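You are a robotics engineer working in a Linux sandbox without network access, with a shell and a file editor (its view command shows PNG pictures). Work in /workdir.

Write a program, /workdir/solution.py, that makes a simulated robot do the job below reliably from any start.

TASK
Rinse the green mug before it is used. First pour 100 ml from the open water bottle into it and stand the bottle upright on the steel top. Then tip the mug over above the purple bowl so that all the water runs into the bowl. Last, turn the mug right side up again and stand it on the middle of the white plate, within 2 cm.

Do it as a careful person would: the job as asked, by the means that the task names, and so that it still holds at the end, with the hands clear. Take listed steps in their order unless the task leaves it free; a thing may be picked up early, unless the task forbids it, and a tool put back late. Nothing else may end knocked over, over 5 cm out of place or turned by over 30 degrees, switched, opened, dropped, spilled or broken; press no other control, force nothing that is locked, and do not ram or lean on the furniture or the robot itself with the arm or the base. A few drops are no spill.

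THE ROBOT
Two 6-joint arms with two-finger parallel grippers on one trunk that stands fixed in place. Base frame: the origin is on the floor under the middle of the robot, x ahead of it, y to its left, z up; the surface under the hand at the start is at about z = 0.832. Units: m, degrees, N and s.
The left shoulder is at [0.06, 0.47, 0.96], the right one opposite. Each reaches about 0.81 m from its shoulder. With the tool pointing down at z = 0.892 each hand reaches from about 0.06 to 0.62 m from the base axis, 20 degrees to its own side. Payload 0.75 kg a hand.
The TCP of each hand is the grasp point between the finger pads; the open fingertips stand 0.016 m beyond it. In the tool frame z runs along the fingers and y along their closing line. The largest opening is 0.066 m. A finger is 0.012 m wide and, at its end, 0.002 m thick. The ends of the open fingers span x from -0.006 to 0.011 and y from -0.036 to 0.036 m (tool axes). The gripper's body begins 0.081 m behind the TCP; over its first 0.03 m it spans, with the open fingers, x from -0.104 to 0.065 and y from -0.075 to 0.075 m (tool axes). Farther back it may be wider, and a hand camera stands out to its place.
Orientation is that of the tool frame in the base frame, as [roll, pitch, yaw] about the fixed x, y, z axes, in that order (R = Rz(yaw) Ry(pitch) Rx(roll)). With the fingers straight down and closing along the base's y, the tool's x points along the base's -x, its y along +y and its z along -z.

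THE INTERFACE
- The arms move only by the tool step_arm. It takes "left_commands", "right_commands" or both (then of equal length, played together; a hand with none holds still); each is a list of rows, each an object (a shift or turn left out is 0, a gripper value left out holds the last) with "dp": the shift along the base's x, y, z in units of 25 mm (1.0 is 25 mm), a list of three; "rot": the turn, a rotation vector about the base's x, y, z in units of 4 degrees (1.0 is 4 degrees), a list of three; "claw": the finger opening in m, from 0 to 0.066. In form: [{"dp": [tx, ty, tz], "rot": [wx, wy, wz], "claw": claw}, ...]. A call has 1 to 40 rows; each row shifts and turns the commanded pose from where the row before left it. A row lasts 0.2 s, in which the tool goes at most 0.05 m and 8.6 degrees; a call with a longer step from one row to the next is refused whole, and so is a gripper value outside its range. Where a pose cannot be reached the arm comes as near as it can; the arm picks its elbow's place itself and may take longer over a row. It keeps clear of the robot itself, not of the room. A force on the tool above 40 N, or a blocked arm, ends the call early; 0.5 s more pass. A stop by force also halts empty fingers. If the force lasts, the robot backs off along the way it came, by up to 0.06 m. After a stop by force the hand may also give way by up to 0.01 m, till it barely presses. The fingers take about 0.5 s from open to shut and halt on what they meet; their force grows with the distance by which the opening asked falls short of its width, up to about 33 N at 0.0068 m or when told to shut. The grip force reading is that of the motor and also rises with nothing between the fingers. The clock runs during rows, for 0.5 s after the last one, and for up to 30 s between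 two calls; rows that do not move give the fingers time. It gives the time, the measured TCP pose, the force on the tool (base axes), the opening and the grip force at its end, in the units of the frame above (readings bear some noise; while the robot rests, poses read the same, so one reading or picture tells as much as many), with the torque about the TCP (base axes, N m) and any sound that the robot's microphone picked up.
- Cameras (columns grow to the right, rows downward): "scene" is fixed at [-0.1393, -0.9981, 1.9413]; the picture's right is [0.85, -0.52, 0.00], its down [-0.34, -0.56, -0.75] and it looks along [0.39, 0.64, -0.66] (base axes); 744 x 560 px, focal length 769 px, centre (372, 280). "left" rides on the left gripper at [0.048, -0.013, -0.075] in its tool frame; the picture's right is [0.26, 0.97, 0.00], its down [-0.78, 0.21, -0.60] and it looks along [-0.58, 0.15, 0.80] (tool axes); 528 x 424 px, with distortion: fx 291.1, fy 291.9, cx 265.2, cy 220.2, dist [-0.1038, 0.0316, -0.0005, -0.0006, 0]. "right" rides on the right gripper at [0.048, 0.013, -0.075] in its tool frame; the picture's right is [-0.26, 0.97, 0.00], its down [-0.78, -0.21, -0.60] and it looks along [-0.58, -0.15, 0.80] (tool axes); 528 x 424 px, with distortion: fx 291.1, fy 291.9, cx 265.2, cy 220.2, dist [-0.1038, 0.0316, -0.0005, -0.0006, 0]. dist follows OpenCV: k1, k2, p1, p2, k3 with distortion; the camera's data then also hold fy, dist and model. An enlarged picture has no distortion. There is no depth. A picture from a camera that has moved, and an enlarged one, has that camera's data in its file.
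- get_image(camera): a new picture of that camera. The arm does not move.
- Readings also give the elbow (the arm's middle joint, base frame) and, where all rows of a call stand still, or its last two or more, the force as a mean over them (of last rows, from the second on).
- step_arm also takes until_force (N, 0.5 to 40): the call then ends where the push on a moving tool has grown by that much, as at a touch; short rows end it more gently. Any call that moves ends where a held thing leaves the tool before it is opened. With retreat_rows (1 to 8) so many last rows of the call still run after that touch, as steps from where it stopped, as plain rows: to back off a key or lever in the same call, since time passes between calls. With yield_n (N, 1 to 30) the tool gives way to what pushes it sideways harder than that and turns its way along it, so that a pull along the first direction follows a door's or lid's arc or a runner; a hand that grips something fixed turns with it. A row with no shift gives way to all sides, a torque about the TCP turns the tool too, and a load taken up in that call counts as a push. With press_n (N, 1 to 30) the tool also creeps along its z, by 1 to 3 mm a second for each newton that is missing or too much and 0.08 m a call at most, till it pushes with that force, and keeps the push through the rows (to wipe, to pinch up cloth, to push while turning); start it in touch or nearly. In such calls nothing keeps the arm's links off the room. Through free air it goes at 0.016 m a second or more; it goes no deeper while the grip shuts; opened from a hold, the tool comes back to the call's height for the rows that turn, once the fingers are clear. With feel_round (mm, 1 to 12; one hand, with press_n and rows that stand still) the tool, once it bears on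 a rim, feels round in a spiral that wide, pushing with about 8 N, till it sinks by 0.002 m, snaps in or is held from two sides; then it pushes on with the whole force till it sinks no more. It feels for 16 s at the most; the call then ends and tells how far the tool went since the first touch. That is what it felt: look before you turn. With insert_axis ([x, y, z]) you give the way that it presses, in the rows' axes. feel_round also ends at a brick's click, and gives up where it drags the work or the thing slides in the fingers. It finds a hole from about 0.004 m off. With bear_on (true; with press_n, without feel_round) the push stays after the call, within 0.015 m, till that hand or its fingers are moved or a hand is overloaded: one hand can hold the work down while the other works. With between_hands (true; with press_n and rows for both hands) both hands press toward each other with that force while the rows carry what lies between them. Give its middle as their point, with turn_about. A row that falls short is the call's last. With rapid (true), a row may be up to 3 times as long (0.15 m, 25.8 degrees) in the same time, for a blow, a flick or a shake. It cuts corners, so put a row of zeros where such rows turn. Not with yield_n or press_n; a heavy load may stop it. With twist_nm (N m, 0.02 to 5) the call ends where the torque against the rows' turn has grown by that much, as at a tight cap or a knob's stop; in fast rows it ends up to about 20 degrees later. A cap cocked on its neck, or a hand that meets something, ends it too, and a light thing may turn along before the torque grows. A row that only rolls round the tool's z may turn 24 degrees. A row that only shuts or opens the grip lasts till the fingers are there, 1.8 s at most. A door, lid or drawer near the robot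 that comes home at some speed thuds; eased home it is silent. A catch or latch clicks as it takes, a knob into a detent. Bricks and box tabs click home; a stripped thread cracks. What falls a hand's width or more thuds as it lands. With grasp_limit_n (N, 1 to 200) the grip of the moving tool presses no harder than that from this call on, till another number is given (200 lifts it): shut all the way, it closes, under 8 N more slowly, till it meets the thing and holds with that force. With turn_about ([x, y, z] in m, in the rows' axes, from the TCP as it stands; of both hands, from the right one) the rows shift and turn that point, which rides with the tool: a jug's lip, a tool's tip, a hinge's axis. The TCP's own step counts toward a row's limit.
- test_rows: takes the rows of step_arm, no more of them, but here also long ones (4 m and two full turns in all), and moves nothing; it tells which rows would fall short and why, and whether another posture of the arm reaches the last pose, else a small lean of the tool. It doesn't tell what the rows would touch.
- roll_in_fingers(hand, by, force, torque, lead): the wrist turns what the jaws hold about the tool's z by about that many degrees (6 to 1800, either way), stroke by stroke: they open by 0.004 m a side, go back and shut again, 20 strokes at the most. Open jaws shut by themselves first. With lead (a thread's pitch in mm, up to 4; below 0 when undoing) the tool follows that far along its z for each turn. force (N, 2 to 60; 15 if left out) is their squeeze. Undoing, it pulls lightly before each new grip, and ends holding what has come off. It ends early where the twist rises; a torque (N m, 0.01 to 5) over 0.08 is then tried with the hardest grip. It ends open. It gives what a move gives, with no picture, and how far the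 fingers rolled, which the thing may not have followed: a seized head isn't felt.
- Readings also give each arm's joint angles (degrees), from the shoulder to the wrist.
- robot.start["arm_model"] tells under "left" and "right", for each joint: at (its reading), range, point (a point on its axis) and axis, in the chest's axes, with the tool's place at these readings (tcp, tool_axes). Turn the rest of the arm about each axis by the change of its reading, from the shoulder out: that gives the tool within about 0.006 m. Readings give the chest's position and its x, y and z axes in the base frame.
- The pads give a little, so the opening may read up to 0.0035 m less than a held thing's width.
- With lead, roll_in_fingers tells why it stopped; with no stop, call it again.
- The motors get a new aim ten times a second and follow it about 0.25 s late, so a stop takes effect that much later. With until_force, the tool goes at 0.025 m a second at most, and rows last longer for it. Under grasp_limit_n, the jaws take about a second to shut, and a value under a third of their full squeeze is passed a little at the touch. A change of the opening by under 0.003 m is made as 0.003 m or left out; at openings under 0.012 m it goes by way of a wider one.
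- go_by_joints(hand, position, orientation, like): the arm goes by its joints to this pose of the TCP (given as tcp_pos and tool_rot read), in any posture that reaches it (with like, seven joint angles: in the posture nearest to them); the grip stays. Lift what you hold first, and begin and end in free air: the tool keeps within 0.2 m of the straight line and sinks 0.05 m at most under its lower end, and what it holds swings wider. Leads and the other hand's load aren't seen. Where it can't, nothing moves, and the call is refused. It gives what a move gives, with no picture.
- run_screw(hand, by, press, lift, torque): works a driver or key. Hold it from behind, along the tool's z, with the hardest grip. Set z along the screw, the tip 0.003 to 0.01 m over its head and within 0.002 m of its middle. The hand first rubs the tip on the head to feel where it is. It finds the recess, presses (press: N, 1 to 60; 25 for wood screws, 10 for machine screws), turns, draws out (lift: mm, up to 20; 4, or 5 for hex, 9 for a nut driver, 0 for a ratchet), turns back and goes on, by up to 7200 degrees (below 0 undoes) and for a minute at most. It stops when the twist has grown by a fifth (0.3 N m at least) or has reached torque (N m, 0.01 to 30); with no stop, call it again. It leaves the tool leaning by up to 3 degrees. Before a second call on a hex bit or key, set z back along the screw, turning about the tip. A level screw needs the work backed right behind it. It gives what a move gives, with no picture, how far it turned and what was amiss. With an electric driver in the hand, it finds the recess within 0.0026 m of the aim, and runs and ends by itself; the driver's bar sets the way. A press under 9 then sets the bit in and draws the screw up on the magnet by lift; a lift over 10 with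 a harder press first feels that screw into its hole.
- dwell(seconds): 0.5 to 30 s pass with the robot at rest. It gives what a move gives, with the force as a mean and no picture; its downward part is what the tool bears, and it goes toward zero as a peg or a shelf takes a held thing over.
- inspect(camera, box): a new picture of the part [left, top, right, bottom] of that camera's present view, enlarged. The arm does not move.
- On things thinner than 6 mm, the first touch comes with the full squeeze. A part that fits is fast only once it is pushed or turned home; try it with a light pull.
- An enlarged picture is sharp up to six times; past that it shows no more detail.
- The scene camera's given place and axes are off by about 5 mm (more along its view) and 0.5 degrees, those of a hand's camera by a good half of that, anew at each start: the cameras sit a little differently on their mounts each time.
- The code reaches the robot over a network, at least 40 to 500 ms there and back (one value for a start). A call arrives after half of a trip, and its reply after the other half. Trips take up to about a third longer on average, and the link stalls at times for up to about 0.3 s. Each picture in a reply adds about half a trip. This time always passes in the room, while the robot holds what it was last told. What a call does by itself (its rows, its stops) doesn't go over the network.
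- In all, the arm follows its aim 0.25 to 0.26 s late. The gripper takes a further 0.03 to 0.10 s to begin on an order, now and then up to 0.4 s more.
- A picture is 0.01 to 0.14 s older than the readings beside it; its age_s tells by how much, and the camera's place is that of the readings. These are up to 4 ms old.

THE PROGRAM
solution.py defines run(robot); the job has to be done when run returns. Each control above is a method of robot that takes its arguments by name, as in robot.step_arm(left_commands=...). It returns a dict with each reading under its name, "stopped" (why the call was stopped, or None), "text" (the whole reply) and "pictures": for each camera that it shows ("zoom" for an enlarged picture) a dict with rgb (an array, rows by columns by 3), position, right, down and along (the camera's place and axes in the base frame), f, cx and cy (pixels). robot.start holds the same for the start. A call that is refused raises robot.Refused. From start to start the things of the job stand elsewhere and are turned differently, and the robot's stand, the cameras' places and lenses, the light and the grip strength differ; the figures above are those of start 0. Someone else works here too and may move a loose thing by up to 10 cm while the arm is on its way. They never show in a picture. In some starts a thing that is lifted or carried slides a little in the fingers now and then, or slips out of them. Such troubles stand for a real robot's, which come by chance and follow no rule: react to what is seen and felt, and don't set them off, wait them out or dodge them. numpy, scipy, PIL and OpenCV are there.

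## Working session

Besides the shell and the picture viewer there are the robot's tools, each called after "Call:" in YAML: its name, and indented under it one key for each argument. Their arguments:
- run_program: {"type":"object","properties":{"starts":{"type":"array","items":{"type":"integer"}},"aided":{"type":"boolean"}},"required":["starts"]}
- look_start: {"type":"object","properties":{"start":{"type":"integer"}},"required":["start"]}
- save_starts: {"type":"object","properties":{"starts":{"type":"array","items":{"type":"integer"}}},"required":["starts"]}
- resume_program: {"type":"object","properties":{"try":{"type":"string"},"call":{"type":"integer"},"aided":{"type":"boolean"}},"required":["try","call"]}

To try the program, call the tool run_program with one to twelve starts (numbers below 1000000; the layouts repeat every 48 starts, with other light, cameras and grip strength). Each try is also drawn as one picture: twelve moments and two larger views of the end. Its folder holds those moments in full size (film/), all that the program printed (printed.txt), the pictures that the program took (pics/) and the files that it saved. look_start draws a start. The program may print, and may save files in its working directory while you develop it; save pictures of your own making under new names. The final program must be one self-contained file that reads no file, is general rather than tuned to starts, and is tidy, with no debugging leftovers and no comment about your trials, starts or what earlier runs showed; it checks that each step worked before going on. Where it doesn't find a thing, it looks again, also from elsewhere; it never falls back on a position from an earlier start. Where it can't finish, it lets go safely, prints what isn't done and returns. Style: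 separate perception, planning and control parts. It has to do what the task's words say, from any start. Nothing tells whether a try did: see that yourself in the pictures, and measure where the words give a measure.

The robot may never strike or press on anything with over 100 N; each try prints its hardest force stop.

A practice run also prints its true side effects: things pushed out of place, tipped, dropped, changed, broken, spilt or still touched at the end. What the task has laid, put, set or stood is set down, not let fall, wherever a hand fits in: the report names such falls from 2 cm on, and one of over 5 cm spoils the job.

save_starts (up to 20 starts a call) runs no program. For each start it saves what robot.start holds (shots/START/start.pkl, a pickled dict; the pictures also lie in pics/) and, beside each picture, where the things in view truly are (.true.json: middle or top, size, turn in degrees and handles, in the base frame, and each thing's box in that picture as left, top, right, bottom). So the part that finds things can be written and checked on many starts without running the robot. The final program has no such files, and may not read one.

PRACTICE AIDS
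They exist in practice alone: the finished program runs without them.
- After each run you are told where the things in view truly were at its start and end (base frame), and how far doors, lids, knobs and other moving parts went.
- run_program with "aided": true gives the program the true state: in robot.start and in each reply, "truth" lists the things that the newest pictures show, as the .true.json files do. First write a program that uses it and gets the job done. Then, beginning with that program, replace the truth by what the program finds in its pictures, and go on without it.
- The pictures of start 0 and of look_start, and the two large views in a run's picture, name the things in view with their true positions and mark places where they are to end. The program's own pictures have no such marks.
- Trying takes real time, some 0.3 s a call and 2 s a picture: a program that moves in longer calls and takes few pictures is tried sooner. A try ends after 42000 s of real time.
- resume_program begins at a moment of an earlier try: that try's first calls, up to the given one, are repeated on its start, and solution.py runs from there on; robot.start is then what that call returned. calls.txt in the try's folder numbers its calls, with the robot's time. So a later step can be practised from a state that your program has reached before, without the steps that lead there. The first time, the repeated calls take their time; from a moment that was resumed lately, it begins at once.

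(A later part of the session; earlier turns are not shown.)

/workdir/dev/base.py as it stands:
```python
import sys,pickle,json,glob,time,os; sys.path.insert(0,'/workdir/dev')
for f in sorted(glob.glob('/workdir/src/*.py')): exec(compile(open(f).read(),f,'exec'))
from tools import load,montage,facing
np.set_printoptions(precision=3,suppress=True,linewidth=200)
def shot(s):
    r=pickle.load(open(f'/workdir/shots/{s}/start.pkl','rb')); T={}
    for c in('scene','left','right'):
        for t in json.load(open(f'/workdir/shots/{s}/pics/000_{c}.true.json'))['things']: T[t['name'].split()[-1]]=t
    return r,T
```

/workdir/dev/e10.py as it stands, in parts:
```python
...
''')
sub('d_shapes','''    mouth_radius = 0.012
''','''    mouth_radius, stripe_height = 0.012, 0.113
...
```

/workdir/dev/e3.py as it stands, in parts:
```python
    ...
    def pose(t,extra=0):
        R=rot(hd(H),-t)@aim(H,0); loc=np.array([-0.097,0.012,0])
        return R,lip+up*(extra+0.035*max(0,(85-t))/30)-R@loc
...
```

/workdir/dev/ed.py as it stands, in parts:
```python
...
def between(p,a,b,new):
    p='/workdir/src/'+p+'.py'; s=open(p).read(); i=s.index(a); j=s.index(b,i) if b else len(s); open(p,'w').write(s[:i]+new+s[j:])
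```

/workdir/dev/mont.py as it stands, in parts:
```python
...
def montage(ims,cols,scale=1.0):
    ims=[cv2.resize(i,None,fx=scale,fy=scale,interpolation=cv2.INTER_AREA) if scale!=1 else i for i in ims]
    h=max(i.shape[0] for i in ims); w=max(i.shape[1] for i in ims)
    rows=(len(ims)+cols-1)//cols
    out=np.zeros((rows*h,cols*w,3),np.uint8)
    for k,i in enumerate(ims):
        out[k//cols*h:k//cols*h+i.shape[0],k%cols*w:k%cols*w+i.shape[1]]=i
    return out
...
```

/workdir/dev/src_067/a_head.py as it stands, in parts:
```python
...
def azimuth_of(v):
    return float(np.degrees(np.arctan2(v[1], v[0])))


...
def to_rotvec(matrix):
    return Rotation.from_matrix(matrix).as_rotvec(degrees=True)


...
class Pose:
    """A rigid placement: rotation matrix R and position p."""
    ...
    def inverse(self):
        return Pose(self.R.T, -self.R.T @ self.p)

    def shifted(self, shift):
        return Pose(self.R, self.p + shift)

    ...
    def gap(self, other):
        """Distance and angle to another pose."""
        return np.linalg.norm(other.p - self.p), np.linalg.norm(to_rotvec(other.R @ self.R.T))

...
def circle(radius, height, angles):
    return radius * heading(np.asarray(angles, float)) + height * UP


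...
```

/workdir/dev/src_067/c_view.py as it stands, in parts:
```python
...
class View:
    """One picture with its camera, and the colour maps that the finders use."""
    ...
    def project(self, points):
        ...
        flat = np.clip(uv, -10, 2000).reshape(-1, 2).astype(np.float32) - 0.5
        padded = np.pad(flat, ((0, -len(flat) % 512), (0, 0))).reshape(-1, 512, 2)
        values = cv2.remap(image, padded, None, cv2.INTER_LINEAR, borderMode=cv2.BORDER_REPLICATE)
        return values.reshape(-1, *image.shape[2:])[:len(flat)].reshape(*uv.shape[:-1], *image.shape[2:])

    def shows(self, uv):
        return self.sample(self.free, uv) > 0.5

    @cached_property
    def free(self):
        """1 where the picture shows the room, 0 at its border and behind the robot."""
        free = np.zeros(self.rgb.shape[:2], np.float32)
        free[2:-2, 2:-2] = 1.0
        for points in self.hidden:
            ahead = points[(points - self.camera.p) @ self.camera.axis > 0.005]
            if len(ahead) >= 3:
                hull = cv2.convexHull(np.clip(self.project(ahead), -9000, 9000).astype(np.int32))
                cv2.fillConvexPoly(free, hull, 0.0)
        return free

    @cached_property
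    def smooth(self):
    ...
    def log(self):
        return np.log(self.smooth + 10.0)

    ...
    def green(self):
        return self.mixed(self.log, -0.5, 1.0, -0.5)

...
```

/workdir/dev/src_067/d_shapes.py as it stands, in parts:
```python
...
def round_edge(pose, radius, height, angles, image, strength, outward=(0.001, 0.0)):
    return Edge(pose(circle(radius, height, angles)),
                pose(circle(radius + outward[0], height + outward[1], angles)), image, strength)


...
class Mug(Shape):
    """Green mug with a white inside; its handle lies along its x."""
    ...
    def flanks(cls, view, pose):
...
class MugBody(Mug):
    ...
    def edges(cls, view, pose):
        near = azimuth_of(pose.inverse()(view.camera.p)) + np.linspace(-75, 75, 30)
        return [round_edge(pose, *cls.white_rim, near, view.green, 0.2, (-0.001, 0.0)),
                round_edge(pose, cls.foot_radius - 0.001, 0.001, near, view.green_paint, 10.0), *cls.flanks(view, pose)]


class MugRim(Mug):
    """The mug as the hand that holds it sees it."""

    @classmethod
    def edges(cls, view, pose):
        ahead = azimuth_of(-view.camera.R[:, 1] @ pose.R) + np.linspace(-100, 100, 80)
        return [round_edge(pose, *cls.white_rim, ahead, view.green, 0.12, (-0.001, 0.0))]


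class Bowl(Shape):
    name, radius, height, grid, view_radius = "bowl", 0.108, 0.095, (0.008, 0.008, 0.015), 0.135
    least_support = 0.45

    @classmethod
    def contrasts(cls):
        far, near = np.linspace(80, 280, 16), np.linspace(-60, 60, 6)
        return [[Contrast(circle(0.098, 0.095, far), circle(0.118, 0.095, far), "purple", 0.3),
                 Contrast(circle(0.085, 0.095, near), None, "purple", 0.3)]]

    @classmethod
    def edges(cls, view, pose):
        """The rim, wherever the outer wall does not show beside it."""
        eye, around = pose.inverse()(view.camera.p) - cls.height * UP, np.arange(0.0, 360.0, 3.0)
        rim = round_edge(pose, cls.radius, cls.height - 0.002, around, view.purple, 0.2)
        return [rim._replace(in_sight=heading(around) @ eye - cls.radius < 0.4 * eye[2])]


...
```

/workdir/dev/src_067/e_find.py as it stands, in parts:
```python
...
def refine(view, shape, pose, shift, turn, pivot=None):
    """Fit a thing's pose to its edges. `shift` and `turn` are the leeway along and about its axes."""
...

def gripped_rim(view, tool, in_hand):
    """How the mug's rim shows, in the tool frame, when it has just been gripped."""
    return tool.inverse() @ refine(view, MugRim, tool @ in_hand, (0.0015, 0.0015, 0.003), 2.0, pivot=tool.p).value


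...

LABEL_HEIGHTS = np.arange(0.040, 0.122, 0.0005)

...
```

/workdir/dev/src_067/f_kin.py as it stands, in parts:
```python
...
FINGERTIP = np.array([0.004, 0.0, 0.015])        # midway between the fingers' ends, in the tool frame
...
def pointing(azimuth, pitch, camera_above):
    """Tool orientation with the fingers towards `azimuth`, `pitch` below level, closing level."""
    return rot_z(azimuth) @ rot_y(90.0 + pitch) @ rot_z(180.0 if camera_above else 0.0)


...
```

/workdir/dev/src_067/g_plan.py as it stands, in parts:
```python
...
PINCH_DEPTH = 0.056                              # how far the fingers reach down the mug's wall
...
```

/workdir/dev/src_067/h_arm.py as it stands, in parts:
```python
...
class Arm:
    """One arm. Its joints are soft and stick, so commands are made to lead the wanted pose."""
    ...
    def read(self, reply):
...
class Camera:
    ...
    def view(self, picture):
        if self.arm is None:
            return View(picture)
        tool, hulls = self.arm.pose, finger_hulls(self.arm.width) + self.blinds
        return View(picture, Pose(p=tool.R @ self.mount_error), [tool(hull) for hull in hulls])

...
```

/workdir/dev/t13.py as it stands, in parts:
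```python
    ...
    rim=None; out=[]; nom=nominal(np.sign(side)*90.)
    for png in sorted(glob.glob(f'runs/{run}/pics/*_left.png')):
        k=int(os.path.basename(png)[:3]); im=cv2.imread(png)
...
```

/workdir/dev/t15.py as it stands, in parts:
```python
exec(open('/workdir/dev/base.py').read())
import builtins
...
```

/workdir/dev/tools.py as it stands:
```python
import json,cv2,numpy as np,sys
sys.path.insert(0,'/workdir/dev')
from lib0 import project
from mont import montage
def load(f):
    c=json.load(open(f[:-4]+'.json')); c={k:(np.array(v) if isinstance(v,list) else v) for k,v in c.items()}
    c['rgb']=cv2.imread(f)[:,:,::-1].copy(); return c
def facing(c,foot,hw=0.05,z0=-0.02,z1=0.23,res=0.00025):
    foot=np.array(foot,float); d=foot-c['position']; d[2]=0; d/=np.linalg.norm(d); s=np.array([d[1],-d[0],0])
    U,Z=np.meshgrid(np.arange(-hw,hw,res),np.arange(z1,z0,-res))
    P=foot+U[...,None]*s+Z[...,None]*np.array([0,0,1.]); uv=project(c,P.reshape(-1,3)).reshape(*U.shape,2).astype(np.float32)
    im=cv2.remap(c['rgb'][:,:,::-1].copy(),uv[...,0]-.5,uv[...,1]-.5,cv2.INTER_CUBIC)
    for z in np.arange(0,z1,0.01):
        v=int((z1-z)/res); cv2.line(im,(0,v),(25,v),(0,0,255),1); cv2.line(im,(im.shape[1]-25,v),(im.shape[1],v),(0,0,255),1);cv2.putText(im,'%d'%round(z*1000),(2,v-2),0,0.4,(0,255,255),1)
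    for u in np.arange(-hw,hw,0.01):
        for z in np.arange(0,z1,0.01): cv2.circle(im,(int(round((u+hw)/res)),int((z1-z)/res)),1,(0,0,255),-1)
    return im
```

```bash
cd /workdir; cp -r src dev/src_068; python3 - <<'E'
import sys; sys.path.insert(0,'dev'); from ed import *
between('d_shapes','class MugRim(Mug):','class Bowl(Shape):','''class HeldMug(Mug):
    """The mug as the hand that holds it sees it, in the tool frame. The fingers hide all but its near side."""

    @classmethod
    def edges(cls, view, pose):
        eye = pose.inverse()(view.camera.p)
        near = azimuth_of(eye) + np.linspace(-1.0, 1.0, 80) * [[80.0], [36.0]]
        edges = [round_edge(pose, *cls.white_rim, near[0], view.green, 0.12, (-0.001, 0.0)),
                 round_edge(pose, cls.foot_radius, 0.005, near[1, ::4], view.green, 0.12), *cls.flanks(view, pose)]
        return [edge._replace(in_sight=edge.points[:, 0] > 0.012) for edge in edges]


''')
between('e_find','def gripped_rim','LABEL_HEIGHTS =','''def gripped_mug(view, in_hand):
    """How the mug shows when it has just been gripped; `view` is in the tool frame."""
    return refine(view, HeldMug, in_hand, (0.0015, 0.0015, 0.003), 2.0, pivot=np.zeros(3)).value


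def mug_slide(view, gripped):
    """The motion, in the tool frame, that the mug has made between the pads since it showed so; or None."""
    fits = [refine(view, HeldMug, gripped.shifted(-slide * gripped.axis), (0.0007, 0.0007, 0.03), 2.0, pivot=np.zeros(3))
            for slide in (0.0, 0.01, 0.022, 0.038)]
    best = max(fits, key=lambda fit: fit.support - 3.0 * fit.value.gap(gripped)[0])
    print("  held", [round(f.support, 2) for f in fits], round(best.support, 2), to_rotvec(best.value.R @ gripped.R.T).round(1), (1e3 * (best.value.p - gripped.p)).round(1))  #DBG
    draw(view, HeldMug.edges(view, best.value), "held")  #DBG
    return best.value @ gripped.inverse() if best.support > 0.3 else None


''')
E
cat > dev/t16.py <<'E'
exec(open('/workdir/dev/base.py').read())
import builtins,re
P=builtins.print; last=[]; ims=[]
def print(*a): last[:]=a
def draw(view,edges,tag):
    im=np.ascontiguousarray((255*(view.rgb[:,:,::-1]/255)**.6).astype(np.uint8))
    for e in edges:
        for u,k in zip(view.project(e.points),np.broadcast_to(e.in_sight,len(e.points))):
            if k and np.abs(u).max()<3000: cv2.circle(im,(int(u[0]*8-4),int(u[1]*8-4)),12,(0,0,255),-1,cv2.LINE_AA,3)
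    ims.append(im)
class RB: start=shot(0)[0]
CAM=Arm(RB,'left').camera.first.camera
def nominal(side):
    R=pointing(side,90.,True); return Pose(R,circle(0.0365,Mug.height-PINCH_DEPTH,0.)-R@FINGERTIP).inverse()
def tv(png,err):
    pic=load(png); pic.update(position=CAM.p,right=CAM.R[:,0],down=CAM.R[:,1],along=CAM.R[:,2]); return View(pic,Pose(p=err))
keep=[]
for run in sys.argv[2:]:
    err=np.array(re.findall(r'-?\d+\.\d*',open(f'runs/{run}/log.txt').readline())[:3],float)/1e3
    ref=None; out=[]; L=sorted(glob.glob(f'runs/{run}/pics/*_left.png'))
    for png in L:
        im=cv2.imread(png); k=os.path.basename(png)[:3]
        if not(im[250:330,190:235].mean()<60 and im[260:330,325:345].mean()<60 and im[250:330,150:235].max()<110): 
            if ref is not None: P(run,*out)
            ref=None; out=[]; continue
        v=tv(png,err)
        if ref is None:
            side=90. if v.green[:100,100:260].mean()>v.green[80:160,300:450].mean() else -90.
            nom=nominal(side); ref=gripped_mug(v,nom); out.append('%s %d ref%s%s'%(k,side,((ref@nom.inverse()).p*1e3).round().astype(int),to_rotvec(ref.R@nom.R.T).round().astype(int))); prev=0
        m=mug_slide(v,ref); s=np.nan if m is None else m.p[2]*1e3; out.append('-' if m is None else '%.0f/%.0f(%d)'%(s,m.gap(Pose())[1],last[2]*10))
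        if not abs(s-prev)<5: cv2.putText(ims[-1],'%s %s %s'%(run,k,out[-1]),(4,410),0,.8,(0,255,255),2); keep.append(ims[-1])
        prev=s
    if out: P(run,*out)
cv2.imwrite(sys.argv[1],montage(keep[:20],5,.55))
E
time python3 dev/t16.py /tmp/m126.jpg 068_start48 068_start23 068_start63 068_start77 067_start28 067_start42 067_start14 066_start0 066_start21 066_start28
```

```text
068_start48 187 90 ref[0 2 0][ 2 -1  1] 0/0(9) 1/4(9)
068_start48 195 90 ref[0 2 1][-1  5  2] 1/0(9) 1/0(9) 1/0(9) 1/0(9) 8/1(9) 8/1(9) 8/2(8)
068_start48 222 90 ref[ 0  2 13][-1  4  1] 2/1(9) 2/1(9)
068_start48 263 90 ref[ 0  2 -1][ 0  0 -1] -0/0(8) 0/0(8) 0/1(9) 0/1(9)
068_start48 309 90 ref[ 0  2 -1][1 1 0] 0/0(6) 0/0(6) -0/3(6) -0/2(6) -0/2(9) -0/2(9) -0/3(9) -0/2(9) -0/3(9) -0/3(9) -1/2(7) -1/2(7) -1/3(7) -1/3(6)
068_start48 351 90 ref[ 0  2 -1][-1  2 -1] -0/0(7) -0/0(6) 0/0(7) -0/0(6)
068_start48 436 -90 ref[0 0 0][-2 -2  2] -1/1(5) -1/1(5) 1/2(6) 2/2(6) 2/2(6) 2/2(6) 2/2(6) 2/2(6) 2/2(6) 2/2(6) 1/2(6) -1/1(5) -1/1(5)
068_start23 026 90 ref[0 2 0][ 1  0 -1] -0/0(6) -0/0(6)
068_start63 030 90 ref[0 2 0][1 1 0] 0/0(7) 0/0(7) 0/1(7) 0/1(7) 0/1(7) 0/1(7) 0/1(7)
068_start63 064 90 ref[0 2 0][ 0  2 -1] 0/0(7) -0/1(7)
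068_start63 245 90 ref[ 0  2 -2][ 0  0 -3] -0/0(8) -1/0(8) -1/0(8) -0/0(8) -1/0(8) -1/0(8) -1/0(8) -1/0(8) -1/0(8) -1/0(8) -1/0(8) -1/0(8) -1/0(8) -1/1(7) -1/1(7) -1/1(7) -0/1(7) -0/1(7) -0/1(7) -0/1(7) -0/1(7) -0/1(7) -0/1(7) -0/1(7)
068_start77 031 90 ref[0 2 1][-1  1 -1] 0/0(7) 0/0(7) -0/1(7) -0/1(7) 0/1(9) 0/1(9) 1/3(9) 1/2(9)
068_start77 312 90 ref[-1  1 -4][ 4 -6 -7] -4/3(7) -4/3(8) -1/9(7) -1/8(6) -1/13(9) -2/12(8) -2/13(9) -1/13(9) 1/12(8) -1/13(8) 1/8(6) 0/8(6) -0/7(4) -11/8(5) -3/9(5) -3/7(5) -3/8(6) 1/8(6) 3/5(5)
068_start77 412 90 ref[ 0  1 -3][-1  2 -1] -0/0(6) -0/0(6) -0/0(6) -0/0(6) -0/0(6) -0/0(7) -0/0(7) -0/0(7) -0/0(7) -0/1(7) -0/1(7) -0/1(7) -0/1(7) 1/1(7) 1/1(7)
067_start28 036 -90 ref[ 0 -1  0][ 0  2 -2] -0/0(9) -0/0(9)
067_start28 220 90 ref[ 0  2 -1][0 0 0] -1/0(6) -1/0(6) -0/1(6) -0/1(6)
067_start28 247 90 ref[0 2 0][-1  3 -2] 1/0(6) 1/1(6) -1/1(6)
067_start28 285 90 ref[-1  0  4][ 2 -6 -8] -0/2(7)
067_start14 196 -90 ref[0 0 0][-1  1  2] 0/0(5) 0/0(6) 1/2(8) 0/2(8)
067_start14 237 -90 ref[ 0 -1  0][0 2 2] -0/0(7) -0/0(8) 0/0(8) 0/0(7)
066_start0 067 -90 ref[ 0 -1  1][-1  0  1] -0/0(8) 0/0(8)
066_start0 080 -90 ref[ 0 -1  3][1 3 1] 0/0(10) 0/0(10) 0/0(9) 0/1(9)
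066_start0 118 90 ref[0 2 0][2 2 2] 0/0(8)
066_start0 121 90 ref[0 2 0][2 2 2] 0/0(8) 0/0(8) 1/4(8) 0/4(7) 0/4(7) 0/4(8) 6/4(8) 6/5(8) 2/5(8) 3/4(8) 3/4(7) 17/4(7) 17/4(7) 17/4(7) 17/5(7) 17/4(7) 17/4(7) 19/6(7) 19/5(7)
066_start21 025 90 ref[0 2 0][-1  1 -2] 0/0(8) 0/0(7) -0/0(8) -0/0(8)
066_start21 036 90 ref[0 1 1][-1  2 -1] 1/0(9) 1/0(9) 0/1(7)
066_start21 071 90 ref[0 2 1][ 0  0 -1] 0/0(7) 0/0(7)
066_start21 191 90 ref[-1 -1 -2][  6 -10  -9] -2/1(9) -2/2(9) -2/1(9) -2/2(9) -2/1(9) -2/2(9) -2/2(9) -2/2(9) -2/2(9) -2/2(9) -2/3(9) -2/3(9) -2/3(9)
066_start28 036 -90 ref[ 0 -1  0][ 1  4 -3] 0/0(9) -0/0(9)
066_start28 087 90 ref[ 0 -2  1][ 3 -5  2] 12/2(8) 12/2(8)
066_start28 097 90 ref[0 1 3][-1 -4  2] 10/2(8) 10/2(9) 10/2(9)
066_start28 105 90 ref[ 0 -1  2][ 3 -4 -1] 19/2(8) 18/2(8)
real	0m19.804s
user	0m18.318s
sys	0m0.544s
```

View /tmp/m126.jpg

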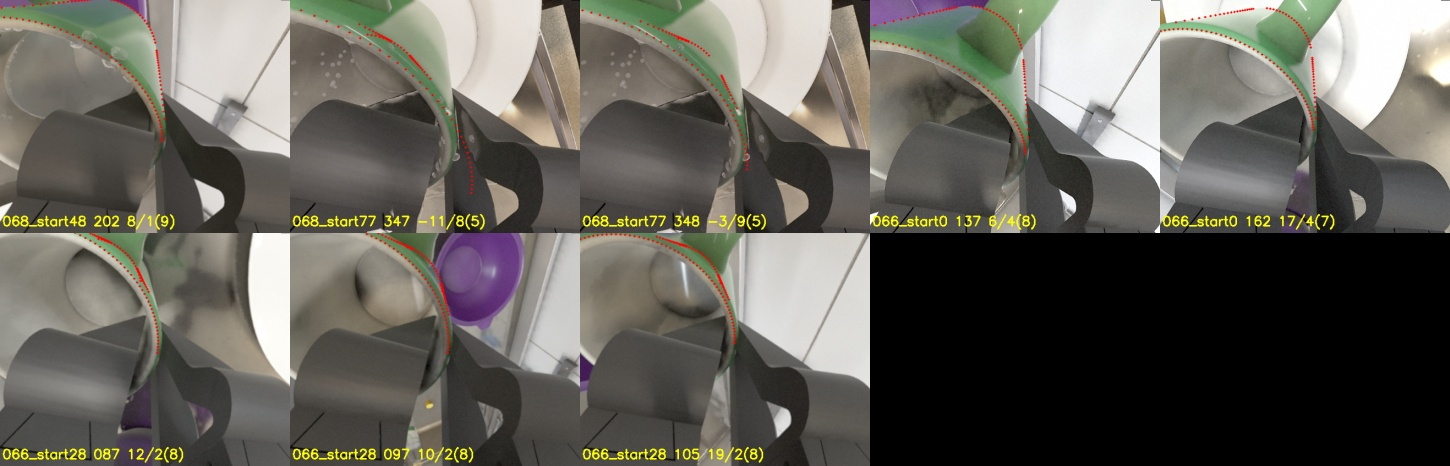

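```bash
cd /workdir; python3 - <<'E'
import sys; sys.path.insert(0,'dev'); from ed import *
sub('c_view','''    @cached_property
    def green_nearby''','''    @cached_property
    def greenish(self):
        return np.minimum(self.green, 0.16)

    @cached_property
    def green_nearby''')
between('d_shapes','''        eye = pose.inverse()(view.camera.p)
        near = azimuth_of(eye) + np.linspace(-1.0''','class Bowl(Shape):','''        near = azimuth_of(pose.inverse()(view.camera.p))
        edges = [round_edge(pose, *cls.white_rim, near + np.linspace(-80, 80, 120), None, None, (-0.001, 0.0)),
                 round_edge(pose, cls.foot_radius, 0.005, near + np.linspace(-36, 36, 20), None, None), *cls.flanks(view, pose)]
        return [edge._replace(image=view.greenish, strength=0.08, in_sight=edge.points[:, 0] > 0.012) for edge in edges]


''')
s=open('dev/t16.py').read()
s=s.replace("if not(im[250:330,190:235].mean()<60 and im[260:330,325:345].mean()<60 and im[250:330,150:235].max()<110): ","if not(im[250:330,150:225].mean()<75 and im[260:330,325:345].mean()<60 and im[250:330,150:225].std()<16): ")
s=s.replace("keep=[]","keep=[]\nif os.environ.get('RIM'): _e=HeldMug.edges; HeldMug.edges=lambda v,p:_e(v,p)[:1]")
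s=s.replace("'%.0f/%.0f(%d)'%(s,m.gap(Pose())[1],last[2]*10)","'%d/%.0f'%(round(s),m.gap(Pose())[1])")
open('dev/t16.py','w').write(s)
E
R="068_start48 068_start23 068_start63 068_start77 067_start28 067_start42 067_start14 066_start0 066_start21 066_start28 061_start28"; python3 dev/t16.py /tmp/m127.jpg $R | cut -c1-220 > /tmp/a.txt & RIM=1 python3 dev/t16.py /tmp/m128.jpg $R | cut -c1-220 > /tmp/b.txt; wait; paste -d'\n' /tmp/a.txt /tmp/b.txt
```

```text
068_start48 195 90 ref[0 1 1][-1  6  2] 1/0 1/0 1/0 1/0 8/2 8/2 8/2
068_start48 195 90 ref[ 0  0 -1][ 1  1 -4] 0/0 0/1 0/0 0/0 8/1 8/1 8/1
068_start48 309 90 ref[ 0  2 -1][0 1 0] 0/0 0/0 0/3 0/2 0/3 0/3 0/3 0/3 -1/2 0/3 0/2 -1/2 -1/3
068_start48 309 90 ref[ 0  1 -1][ 1  0 -1] 0/0 0/0 0/3 0/3 -1/3 0/3 0/3 0/3 -1/3 0/3 0/2 -1/2 -1/4
068_start48 436 -90 ref[0 0 2][0 0 1] 0/0 0/0 0/0 0/0 0/0 0/0 0/0 0/0 0/0 0/0 0/0 0/0 0/0
068_start48 436 -90 ref[0 0 2][0 0 1] 0/0 0/0 0/1 0/1 0/1 0/1 0/1 0/1 0/1 0/1 0/1 0/1 0/1
068_start23 026 90 ref[0 1 2][1 2 1] 0/0 0/0
068_start23 026 90 ref[0 1 1][ 1  0 -1] 0/0 0/0
068_start63 030 90 ref[0 2 1][1 2 0] 0/0 0/0 0/1 0/1
068_start63 030 90 ref[0 1 0][ 2  0 -2] 0/0 0/0 0/1 0/1
068_start63 050 90 ref[0 2 1][ 0  2 -1] 0/0
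068_start63 050 90 ref[0 1 0][ 1  1 -3] 0/0
068_start63 241 90 ref[ 0  1 -2][ 1  0 -4] 0/0
068_start63 241 90 ref[ 0  1 -2][ 1  1 -4] 0/1
068_start63 244 90 ref[ 0  1 -2][ 1  1 -4] 0/0 0/0 0/2 0/2 0/2 0/1 0/1 0/1 0/2 0/2 0/2 0/2 0/1 0/1 0/2 0/1 0/1 0/1 0/1
068_start63 244 90 ref[ 0  1 -2][ 1  1 -4] 0/0 0/0 0/1 0/1 0/0 0/1 0/1 0/1 0/1 0/1 0/1 0/0 0/0 0/1 0/0 -1/0 0/1 0/0 -1/1
068_start63 312 90 ref[ 0  1 -2][ 0  1 -3] 0/0 0/1 0/0
068_start63 312 90 ref[ 0  1 -2][ 1  1 -4] 0/0 0/0 0/0
068_start77 031 90 ref[0 2 1][-1  2 -1] 0/0 0/0 0/1 0/1 0/1 0/1 1/3 1/2
068_start77 031 90 ref[0 0 1][ 1  0 -2] 0/0 0/0 0/1 0/1 0/1 0/1 0/3 1/2
068_start77 312 90 ref[ 0  2 -2][1 2 2] 0/0 0/0 0/2 0/2 0/2 0/2 0/2 0/2 0/2 0/2 4/4 4/5 4/5 4/5 4/5 4/5 4/5 5/5 5/5
068_start77 312 90 ref[ 0  1 -3][2 1 1] 0/0 0/0 0/3 0/3 0/3 0/3 0/3 0/3 0/3 0/3 3/5 3/5 3/6 4/5 4/5 4/5 4/5 4/5 4/5
068_start77 412 90 ref[ 0  1 -4][0 3 0] 0/0 0/0 0/0
068_start77 412 90 ref[ 0  0 -4][ 0  1 -2] 0/0 0/0 0/0
068_start77 422 90 ref[ 0  1 -4][-1  3 -1] 0/0 0/0 0/0 0/0 0/1 0/1 0/1 0/1 1/1 1/1
068_start77 422 90 ref[ 0  0 -4][ 0  1 -2] 0/0 0/0 0/0 0/0 0/1 0/1 0/0 0/0 1/1 1/1
067_start28 032 -90 ref[0 0 0][-2  2 -2] 0/0 0/0 1/2 0/2 1/5 1/5 1/5 0/4
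067_start28 032 -90 ref[ 0 -1  0][-1  1  0] 0/0 0/0 -1/1 -1/1 -2/2 -2/2 -2/2 -1/2
067_start28 221 90 ref[0 1 0][0 2 1] 0/0 0/1 0/1 5/3 5/3 5/3 5/3 6/3 5/3 2/5 2/5 0/4 9/4 9/4 9/4 9/4 9/4 9/4 9/4 9/4
067_start28 221 90 ref[ 0  1 -1][1 1 0] 0/0 0/1 0/1 5/3 5/3 5/3 5/3 5/3 5/3 0/5 0/5 -1/5 9/4 9/4 9/4 9/4 9/4 9/4 9/4 9/4
067_start42 413 90 ref[0 1 0][0 1 0] 0/0
067_start42 413 90 ref[0 1 0][1 0 0] 0/0
067_start42 416 90 ref[0 1 0][-1  1 -1] 0/0 0/0 1/3 0/3 0/3 0/3 1/3 1/3 1/3 1/2 1/3
067_start42 416 90 ref[0 0 0][ 0  0 -2] 0/0 0/0 -1/3 -1/3 -1/3 -1/3 -1/3 -1/3 -1/3 0/3 0/3
067_start42 454 90 ref[0 1 1][-1  4 -1] 0/0 0/0 0/0 0/0 0/1 0/1
067_start42 454 90 ref[0 0 0][ 0  1 -4] 0/0 0/0 0/0 0/0 1/1 1/1
067_start14 196 -90 ref[ 0  0 -1][-1  1  2] 0/0 0/0 2/2 2/3
067_start14 196 -90 ref[ 0  0 -1][0 1 3] 0/0 0/0 0/1 0/0
067_start14 214 -90 ref[ 0 -1 -1][1 2 2] 0/0 0/0 0/0 0/0 0/0 0/0 0/1 0/0 1/1 0/1 0/1
067_start14 214 -90 ref[ 0  0 -1][0 1 4] 0/0 0/0 0/0 0/0 0/0 0/0 0/0 0/0 0/0 0/0 0/0
066_start0 067 -90 ref[ 0 -1  1][-1  0  1] 0/0 0/0 0/1 0/2 2/4 1/5 1/6 1/5
066_start0 067 -90 ref[0 0 1][-1  0  2] 0/0 0/0 0/1 -1/1 -1/3 -1/3 -1/3 0/3
066_start0 129 90 ref[0 2 0][-1  5  1] 1/1 1/1 1/1 1/1 7/2 6/2 3/1 3/1 2/1
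066_start0 129 90 ref[ 0  0 -1][ 1  1 -4] 0/0 0/0 0/0 0/0 6/0 6/0 2/1 2/1 2/1
066_start0 163 90 ref[0 0 8][ 1 -2 -3] 9/6
066_start0 163 90 ref[-1  1 11][ 0 -3 -6] 2/1
066_start0 173 90 ref[0 1 8][ 1 -2 -3] 8/5
066_start0 173 90 ref[-1  1 11][ 0 -3 -5] 2/1
066_start0 181 90 ref[0 1 9][ 0  0 -2] 7/4 11/4 11/4
066_start0 181 90 ref[-1  1 11][ 0 -3 -5] 2/1 5/1 5/1
066_start21 114 90 ref[0 0 1][-1  1  4] 13/7
066_start21 114 90 ref[0 0 1][0 0 2] 12/6
066_start21 121 90 ref[0 0 1][-1  1  4] 13/6 13/7
066_start21 121 90 ref[0 0 1][0 0 1] 12/5 12/5
066_start21 137 90 ref[0 0 1][-1  1  4] 13/6 13/6
066_start21 137 90 ref[0 0 1][0 0 2] 12/5 12/5
066_start28 032 -90 ref[ 0 -1  0][-2  2 -3] 0/0 0/0 0/4 1/4 0/4 0/3 0/4 0/3
066_start28 032 -90 ref[ 0 -1  0][-1  1 -1] 0/0 0/0 -2/2 -2/2 -2/2 -1/2 -1/2 -2/2
066_start28 087 90 ref[1 0 2][-1 -1  5] 14/3
066_start28 087 90 ref[1 0 1][-1 -1  6] 14/4
066_start28 090 90 ref[1 0 2][-1 -1  5] 14/3
066_start28 090 90 ref[1 0 1][-1 -1  6] 14/4
066_start28 097 90 ref[1 0 1][ 0 -1  5] 15/3 15/3 15/3 15/3 21/6 22/6 21/5 21/5 22/6 25/6 25/6 25/6 25/6 25/6 25/6 24/7 24/7 25/7 25/7 24/7 24/7
066_start28 097 90 ref[1 0 1][-1 -1  6] 15/4 14/4 15/4 15/4 21/8 21/8 20/8 20/8 20/8 24/8 24/8 24/8 24/8 24/8 24/8 24/8 24/8 24/8 24/8 24/8 24/8
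061_start28 030 -90 ref[0 0 0][-2  2 -3] 0/0 0/0 35/4 35/4 34/5 35/5 35/4 35/4
061_start28 030 -90 ref[ 0 -1  0][-1  1  0] 0/1 0/0 31/3 31/3 31/3 31/3 31/3 31/3
061_start28 082 90 ref[ 0  2 -7][1 2 0] 0/0 0/0 0/1 0/1 1/1 0/1 1/1 1/1 1/1 1/1 1/1 0/2 1/1 2/2 2/2 2/2 2/2 3/2 2/2
061_start28 082 90 ref[ 0  1 -7][1 1 0] -1/0 -1/0 -1/0 -1/0 1/1 0/1 1/1 1/1 1/1 0/1 0/1 0/1 1/1 2/2 2/2 2/2 2/2 2/2 2/2
061_start28 192 90 ref[ 0  1 -1][ 0  0 -1] 0/0 0/0 0/0 0/0 0/0 0/0 0/0 0/0 0/1 0/1
061_start28 192 90 ref[ 0  1 -1][ 1  0 -1] 0/0 0/0 0/0 0/0 0/0 0/0 0/0 0/0 0/0 0/0
```

```bash
cd /workdir; for r in 067_start14 067_start28 067_start42 068_start63 068_start77 068_start48; do echo $r; grep -E "sight (scene|left) bowl|@@ bowl|@@ took" runs/$r/log.txt | awk '/@@ took/{t=$0} /sight scene/{s=$0} /sight left/{l=$0} /@@ bowl/{print t; print s; print l; print $0; exit}' | cut -c1-110; done
```

```text
067_start14
@@ took -172 -96 0.004 [-20.  -5.   7.] lean 4
  sight scene bowl 0 0.91 0.9 fit [0.7389 0.1246 0.8404] 0.2 0.88 0.9
  sight left bowl 0 0.77 0.85 fit [0.7151 0.1411 0.8368] 2.9 0.8 4.3
@@ bowl [-4. 26. -6.] 2.9 ('err rad/tan/z', [-14.0, -1.0, -3.0], 20, 'lever', 0.471)
067_start28
@@ took -81 96 0.0049 [-10.  -4.   8.] lean 15
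  sight scene bowl 0 0.9 0.89 fit [0.651  0.2398 0.8402] 0.5 0.86 1.3
  sight left bowl 0 0.38 0.87 fit [0.655  0.2401 0.8277] 4.2 0.87 12.4
@@ bowl [34.  2. -2.] 4.2 ('err rad/tan/z', [31.0, 17.0, 1.0], 22, 'lever', 0.404)
067_start42
@@ took -140 96 0.0049 [-4.  2.  8.] lean 2
  sight scene bowl 0 0.75 0.7 fit [0.525  0.2757 0.8344] 0.2 0.69 15.6
  sight left bowl 0 0.9 0.98 fit [0.5308 0.2755 0.8265] 2.8 0.96 9.2
@@ bowl [14. -8. -3.] 2.8 ('err rad/tan/z', [19.0, -17.0, -2.0], 23, 'lever', 0.25)
068_start63
@@ took -82 96 0.0037 [ 3. 20.  3.] lean 4
  sight scene bowl 0 0.94 0.83 fit [0.6736 0.18   0.8581] 0.8 0.83 1.1
  sight left bowl 1 0.28 0.61 fit [0.7011 0.1547 0.817 ] 21.1 0.5 3.4
@@ bowl [109. -73.  72.] 21.1 ('err rad/tan/z', [121.0, -28.0, 80.0], 22, 'lever', 0.472)
068_start77
@@ took -89 96 0.0046 [20. 20.  5.] lean 7
  sight scene bowl 0 0.91 0.9 fit [0.7018 0.2166 0.8526] 0.8 0.9 0.7
  sight left bowl 0 0.88 0.81 fit [0.7309 0.2318 0.8268] 7.2 0.81 11.1
@@ bowl [ 16. -22.   3.] 7.2 ('err rad/tan/z', [25.0, -5.0, 0.0], 18, 'lever', 0.474)
068_start48
@@ took -157 96 0.0048 [-13.  -4.   6.] lean 3
  sight scene bowl 0 0.92 0.86 fit [0.6604 0.1432 0.8465] 0.5 0.75 2.4
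  sight left bowl 0 0.9 1.0 fit [0.6742 0.1454 0.8291] 2.8 0.98 9.1
@@ bowl [24. -7. -1.] 2.8 ('err rad/tan/z', [37.0, 3.0, -4.0], 22, 'lever', 0.475)
```

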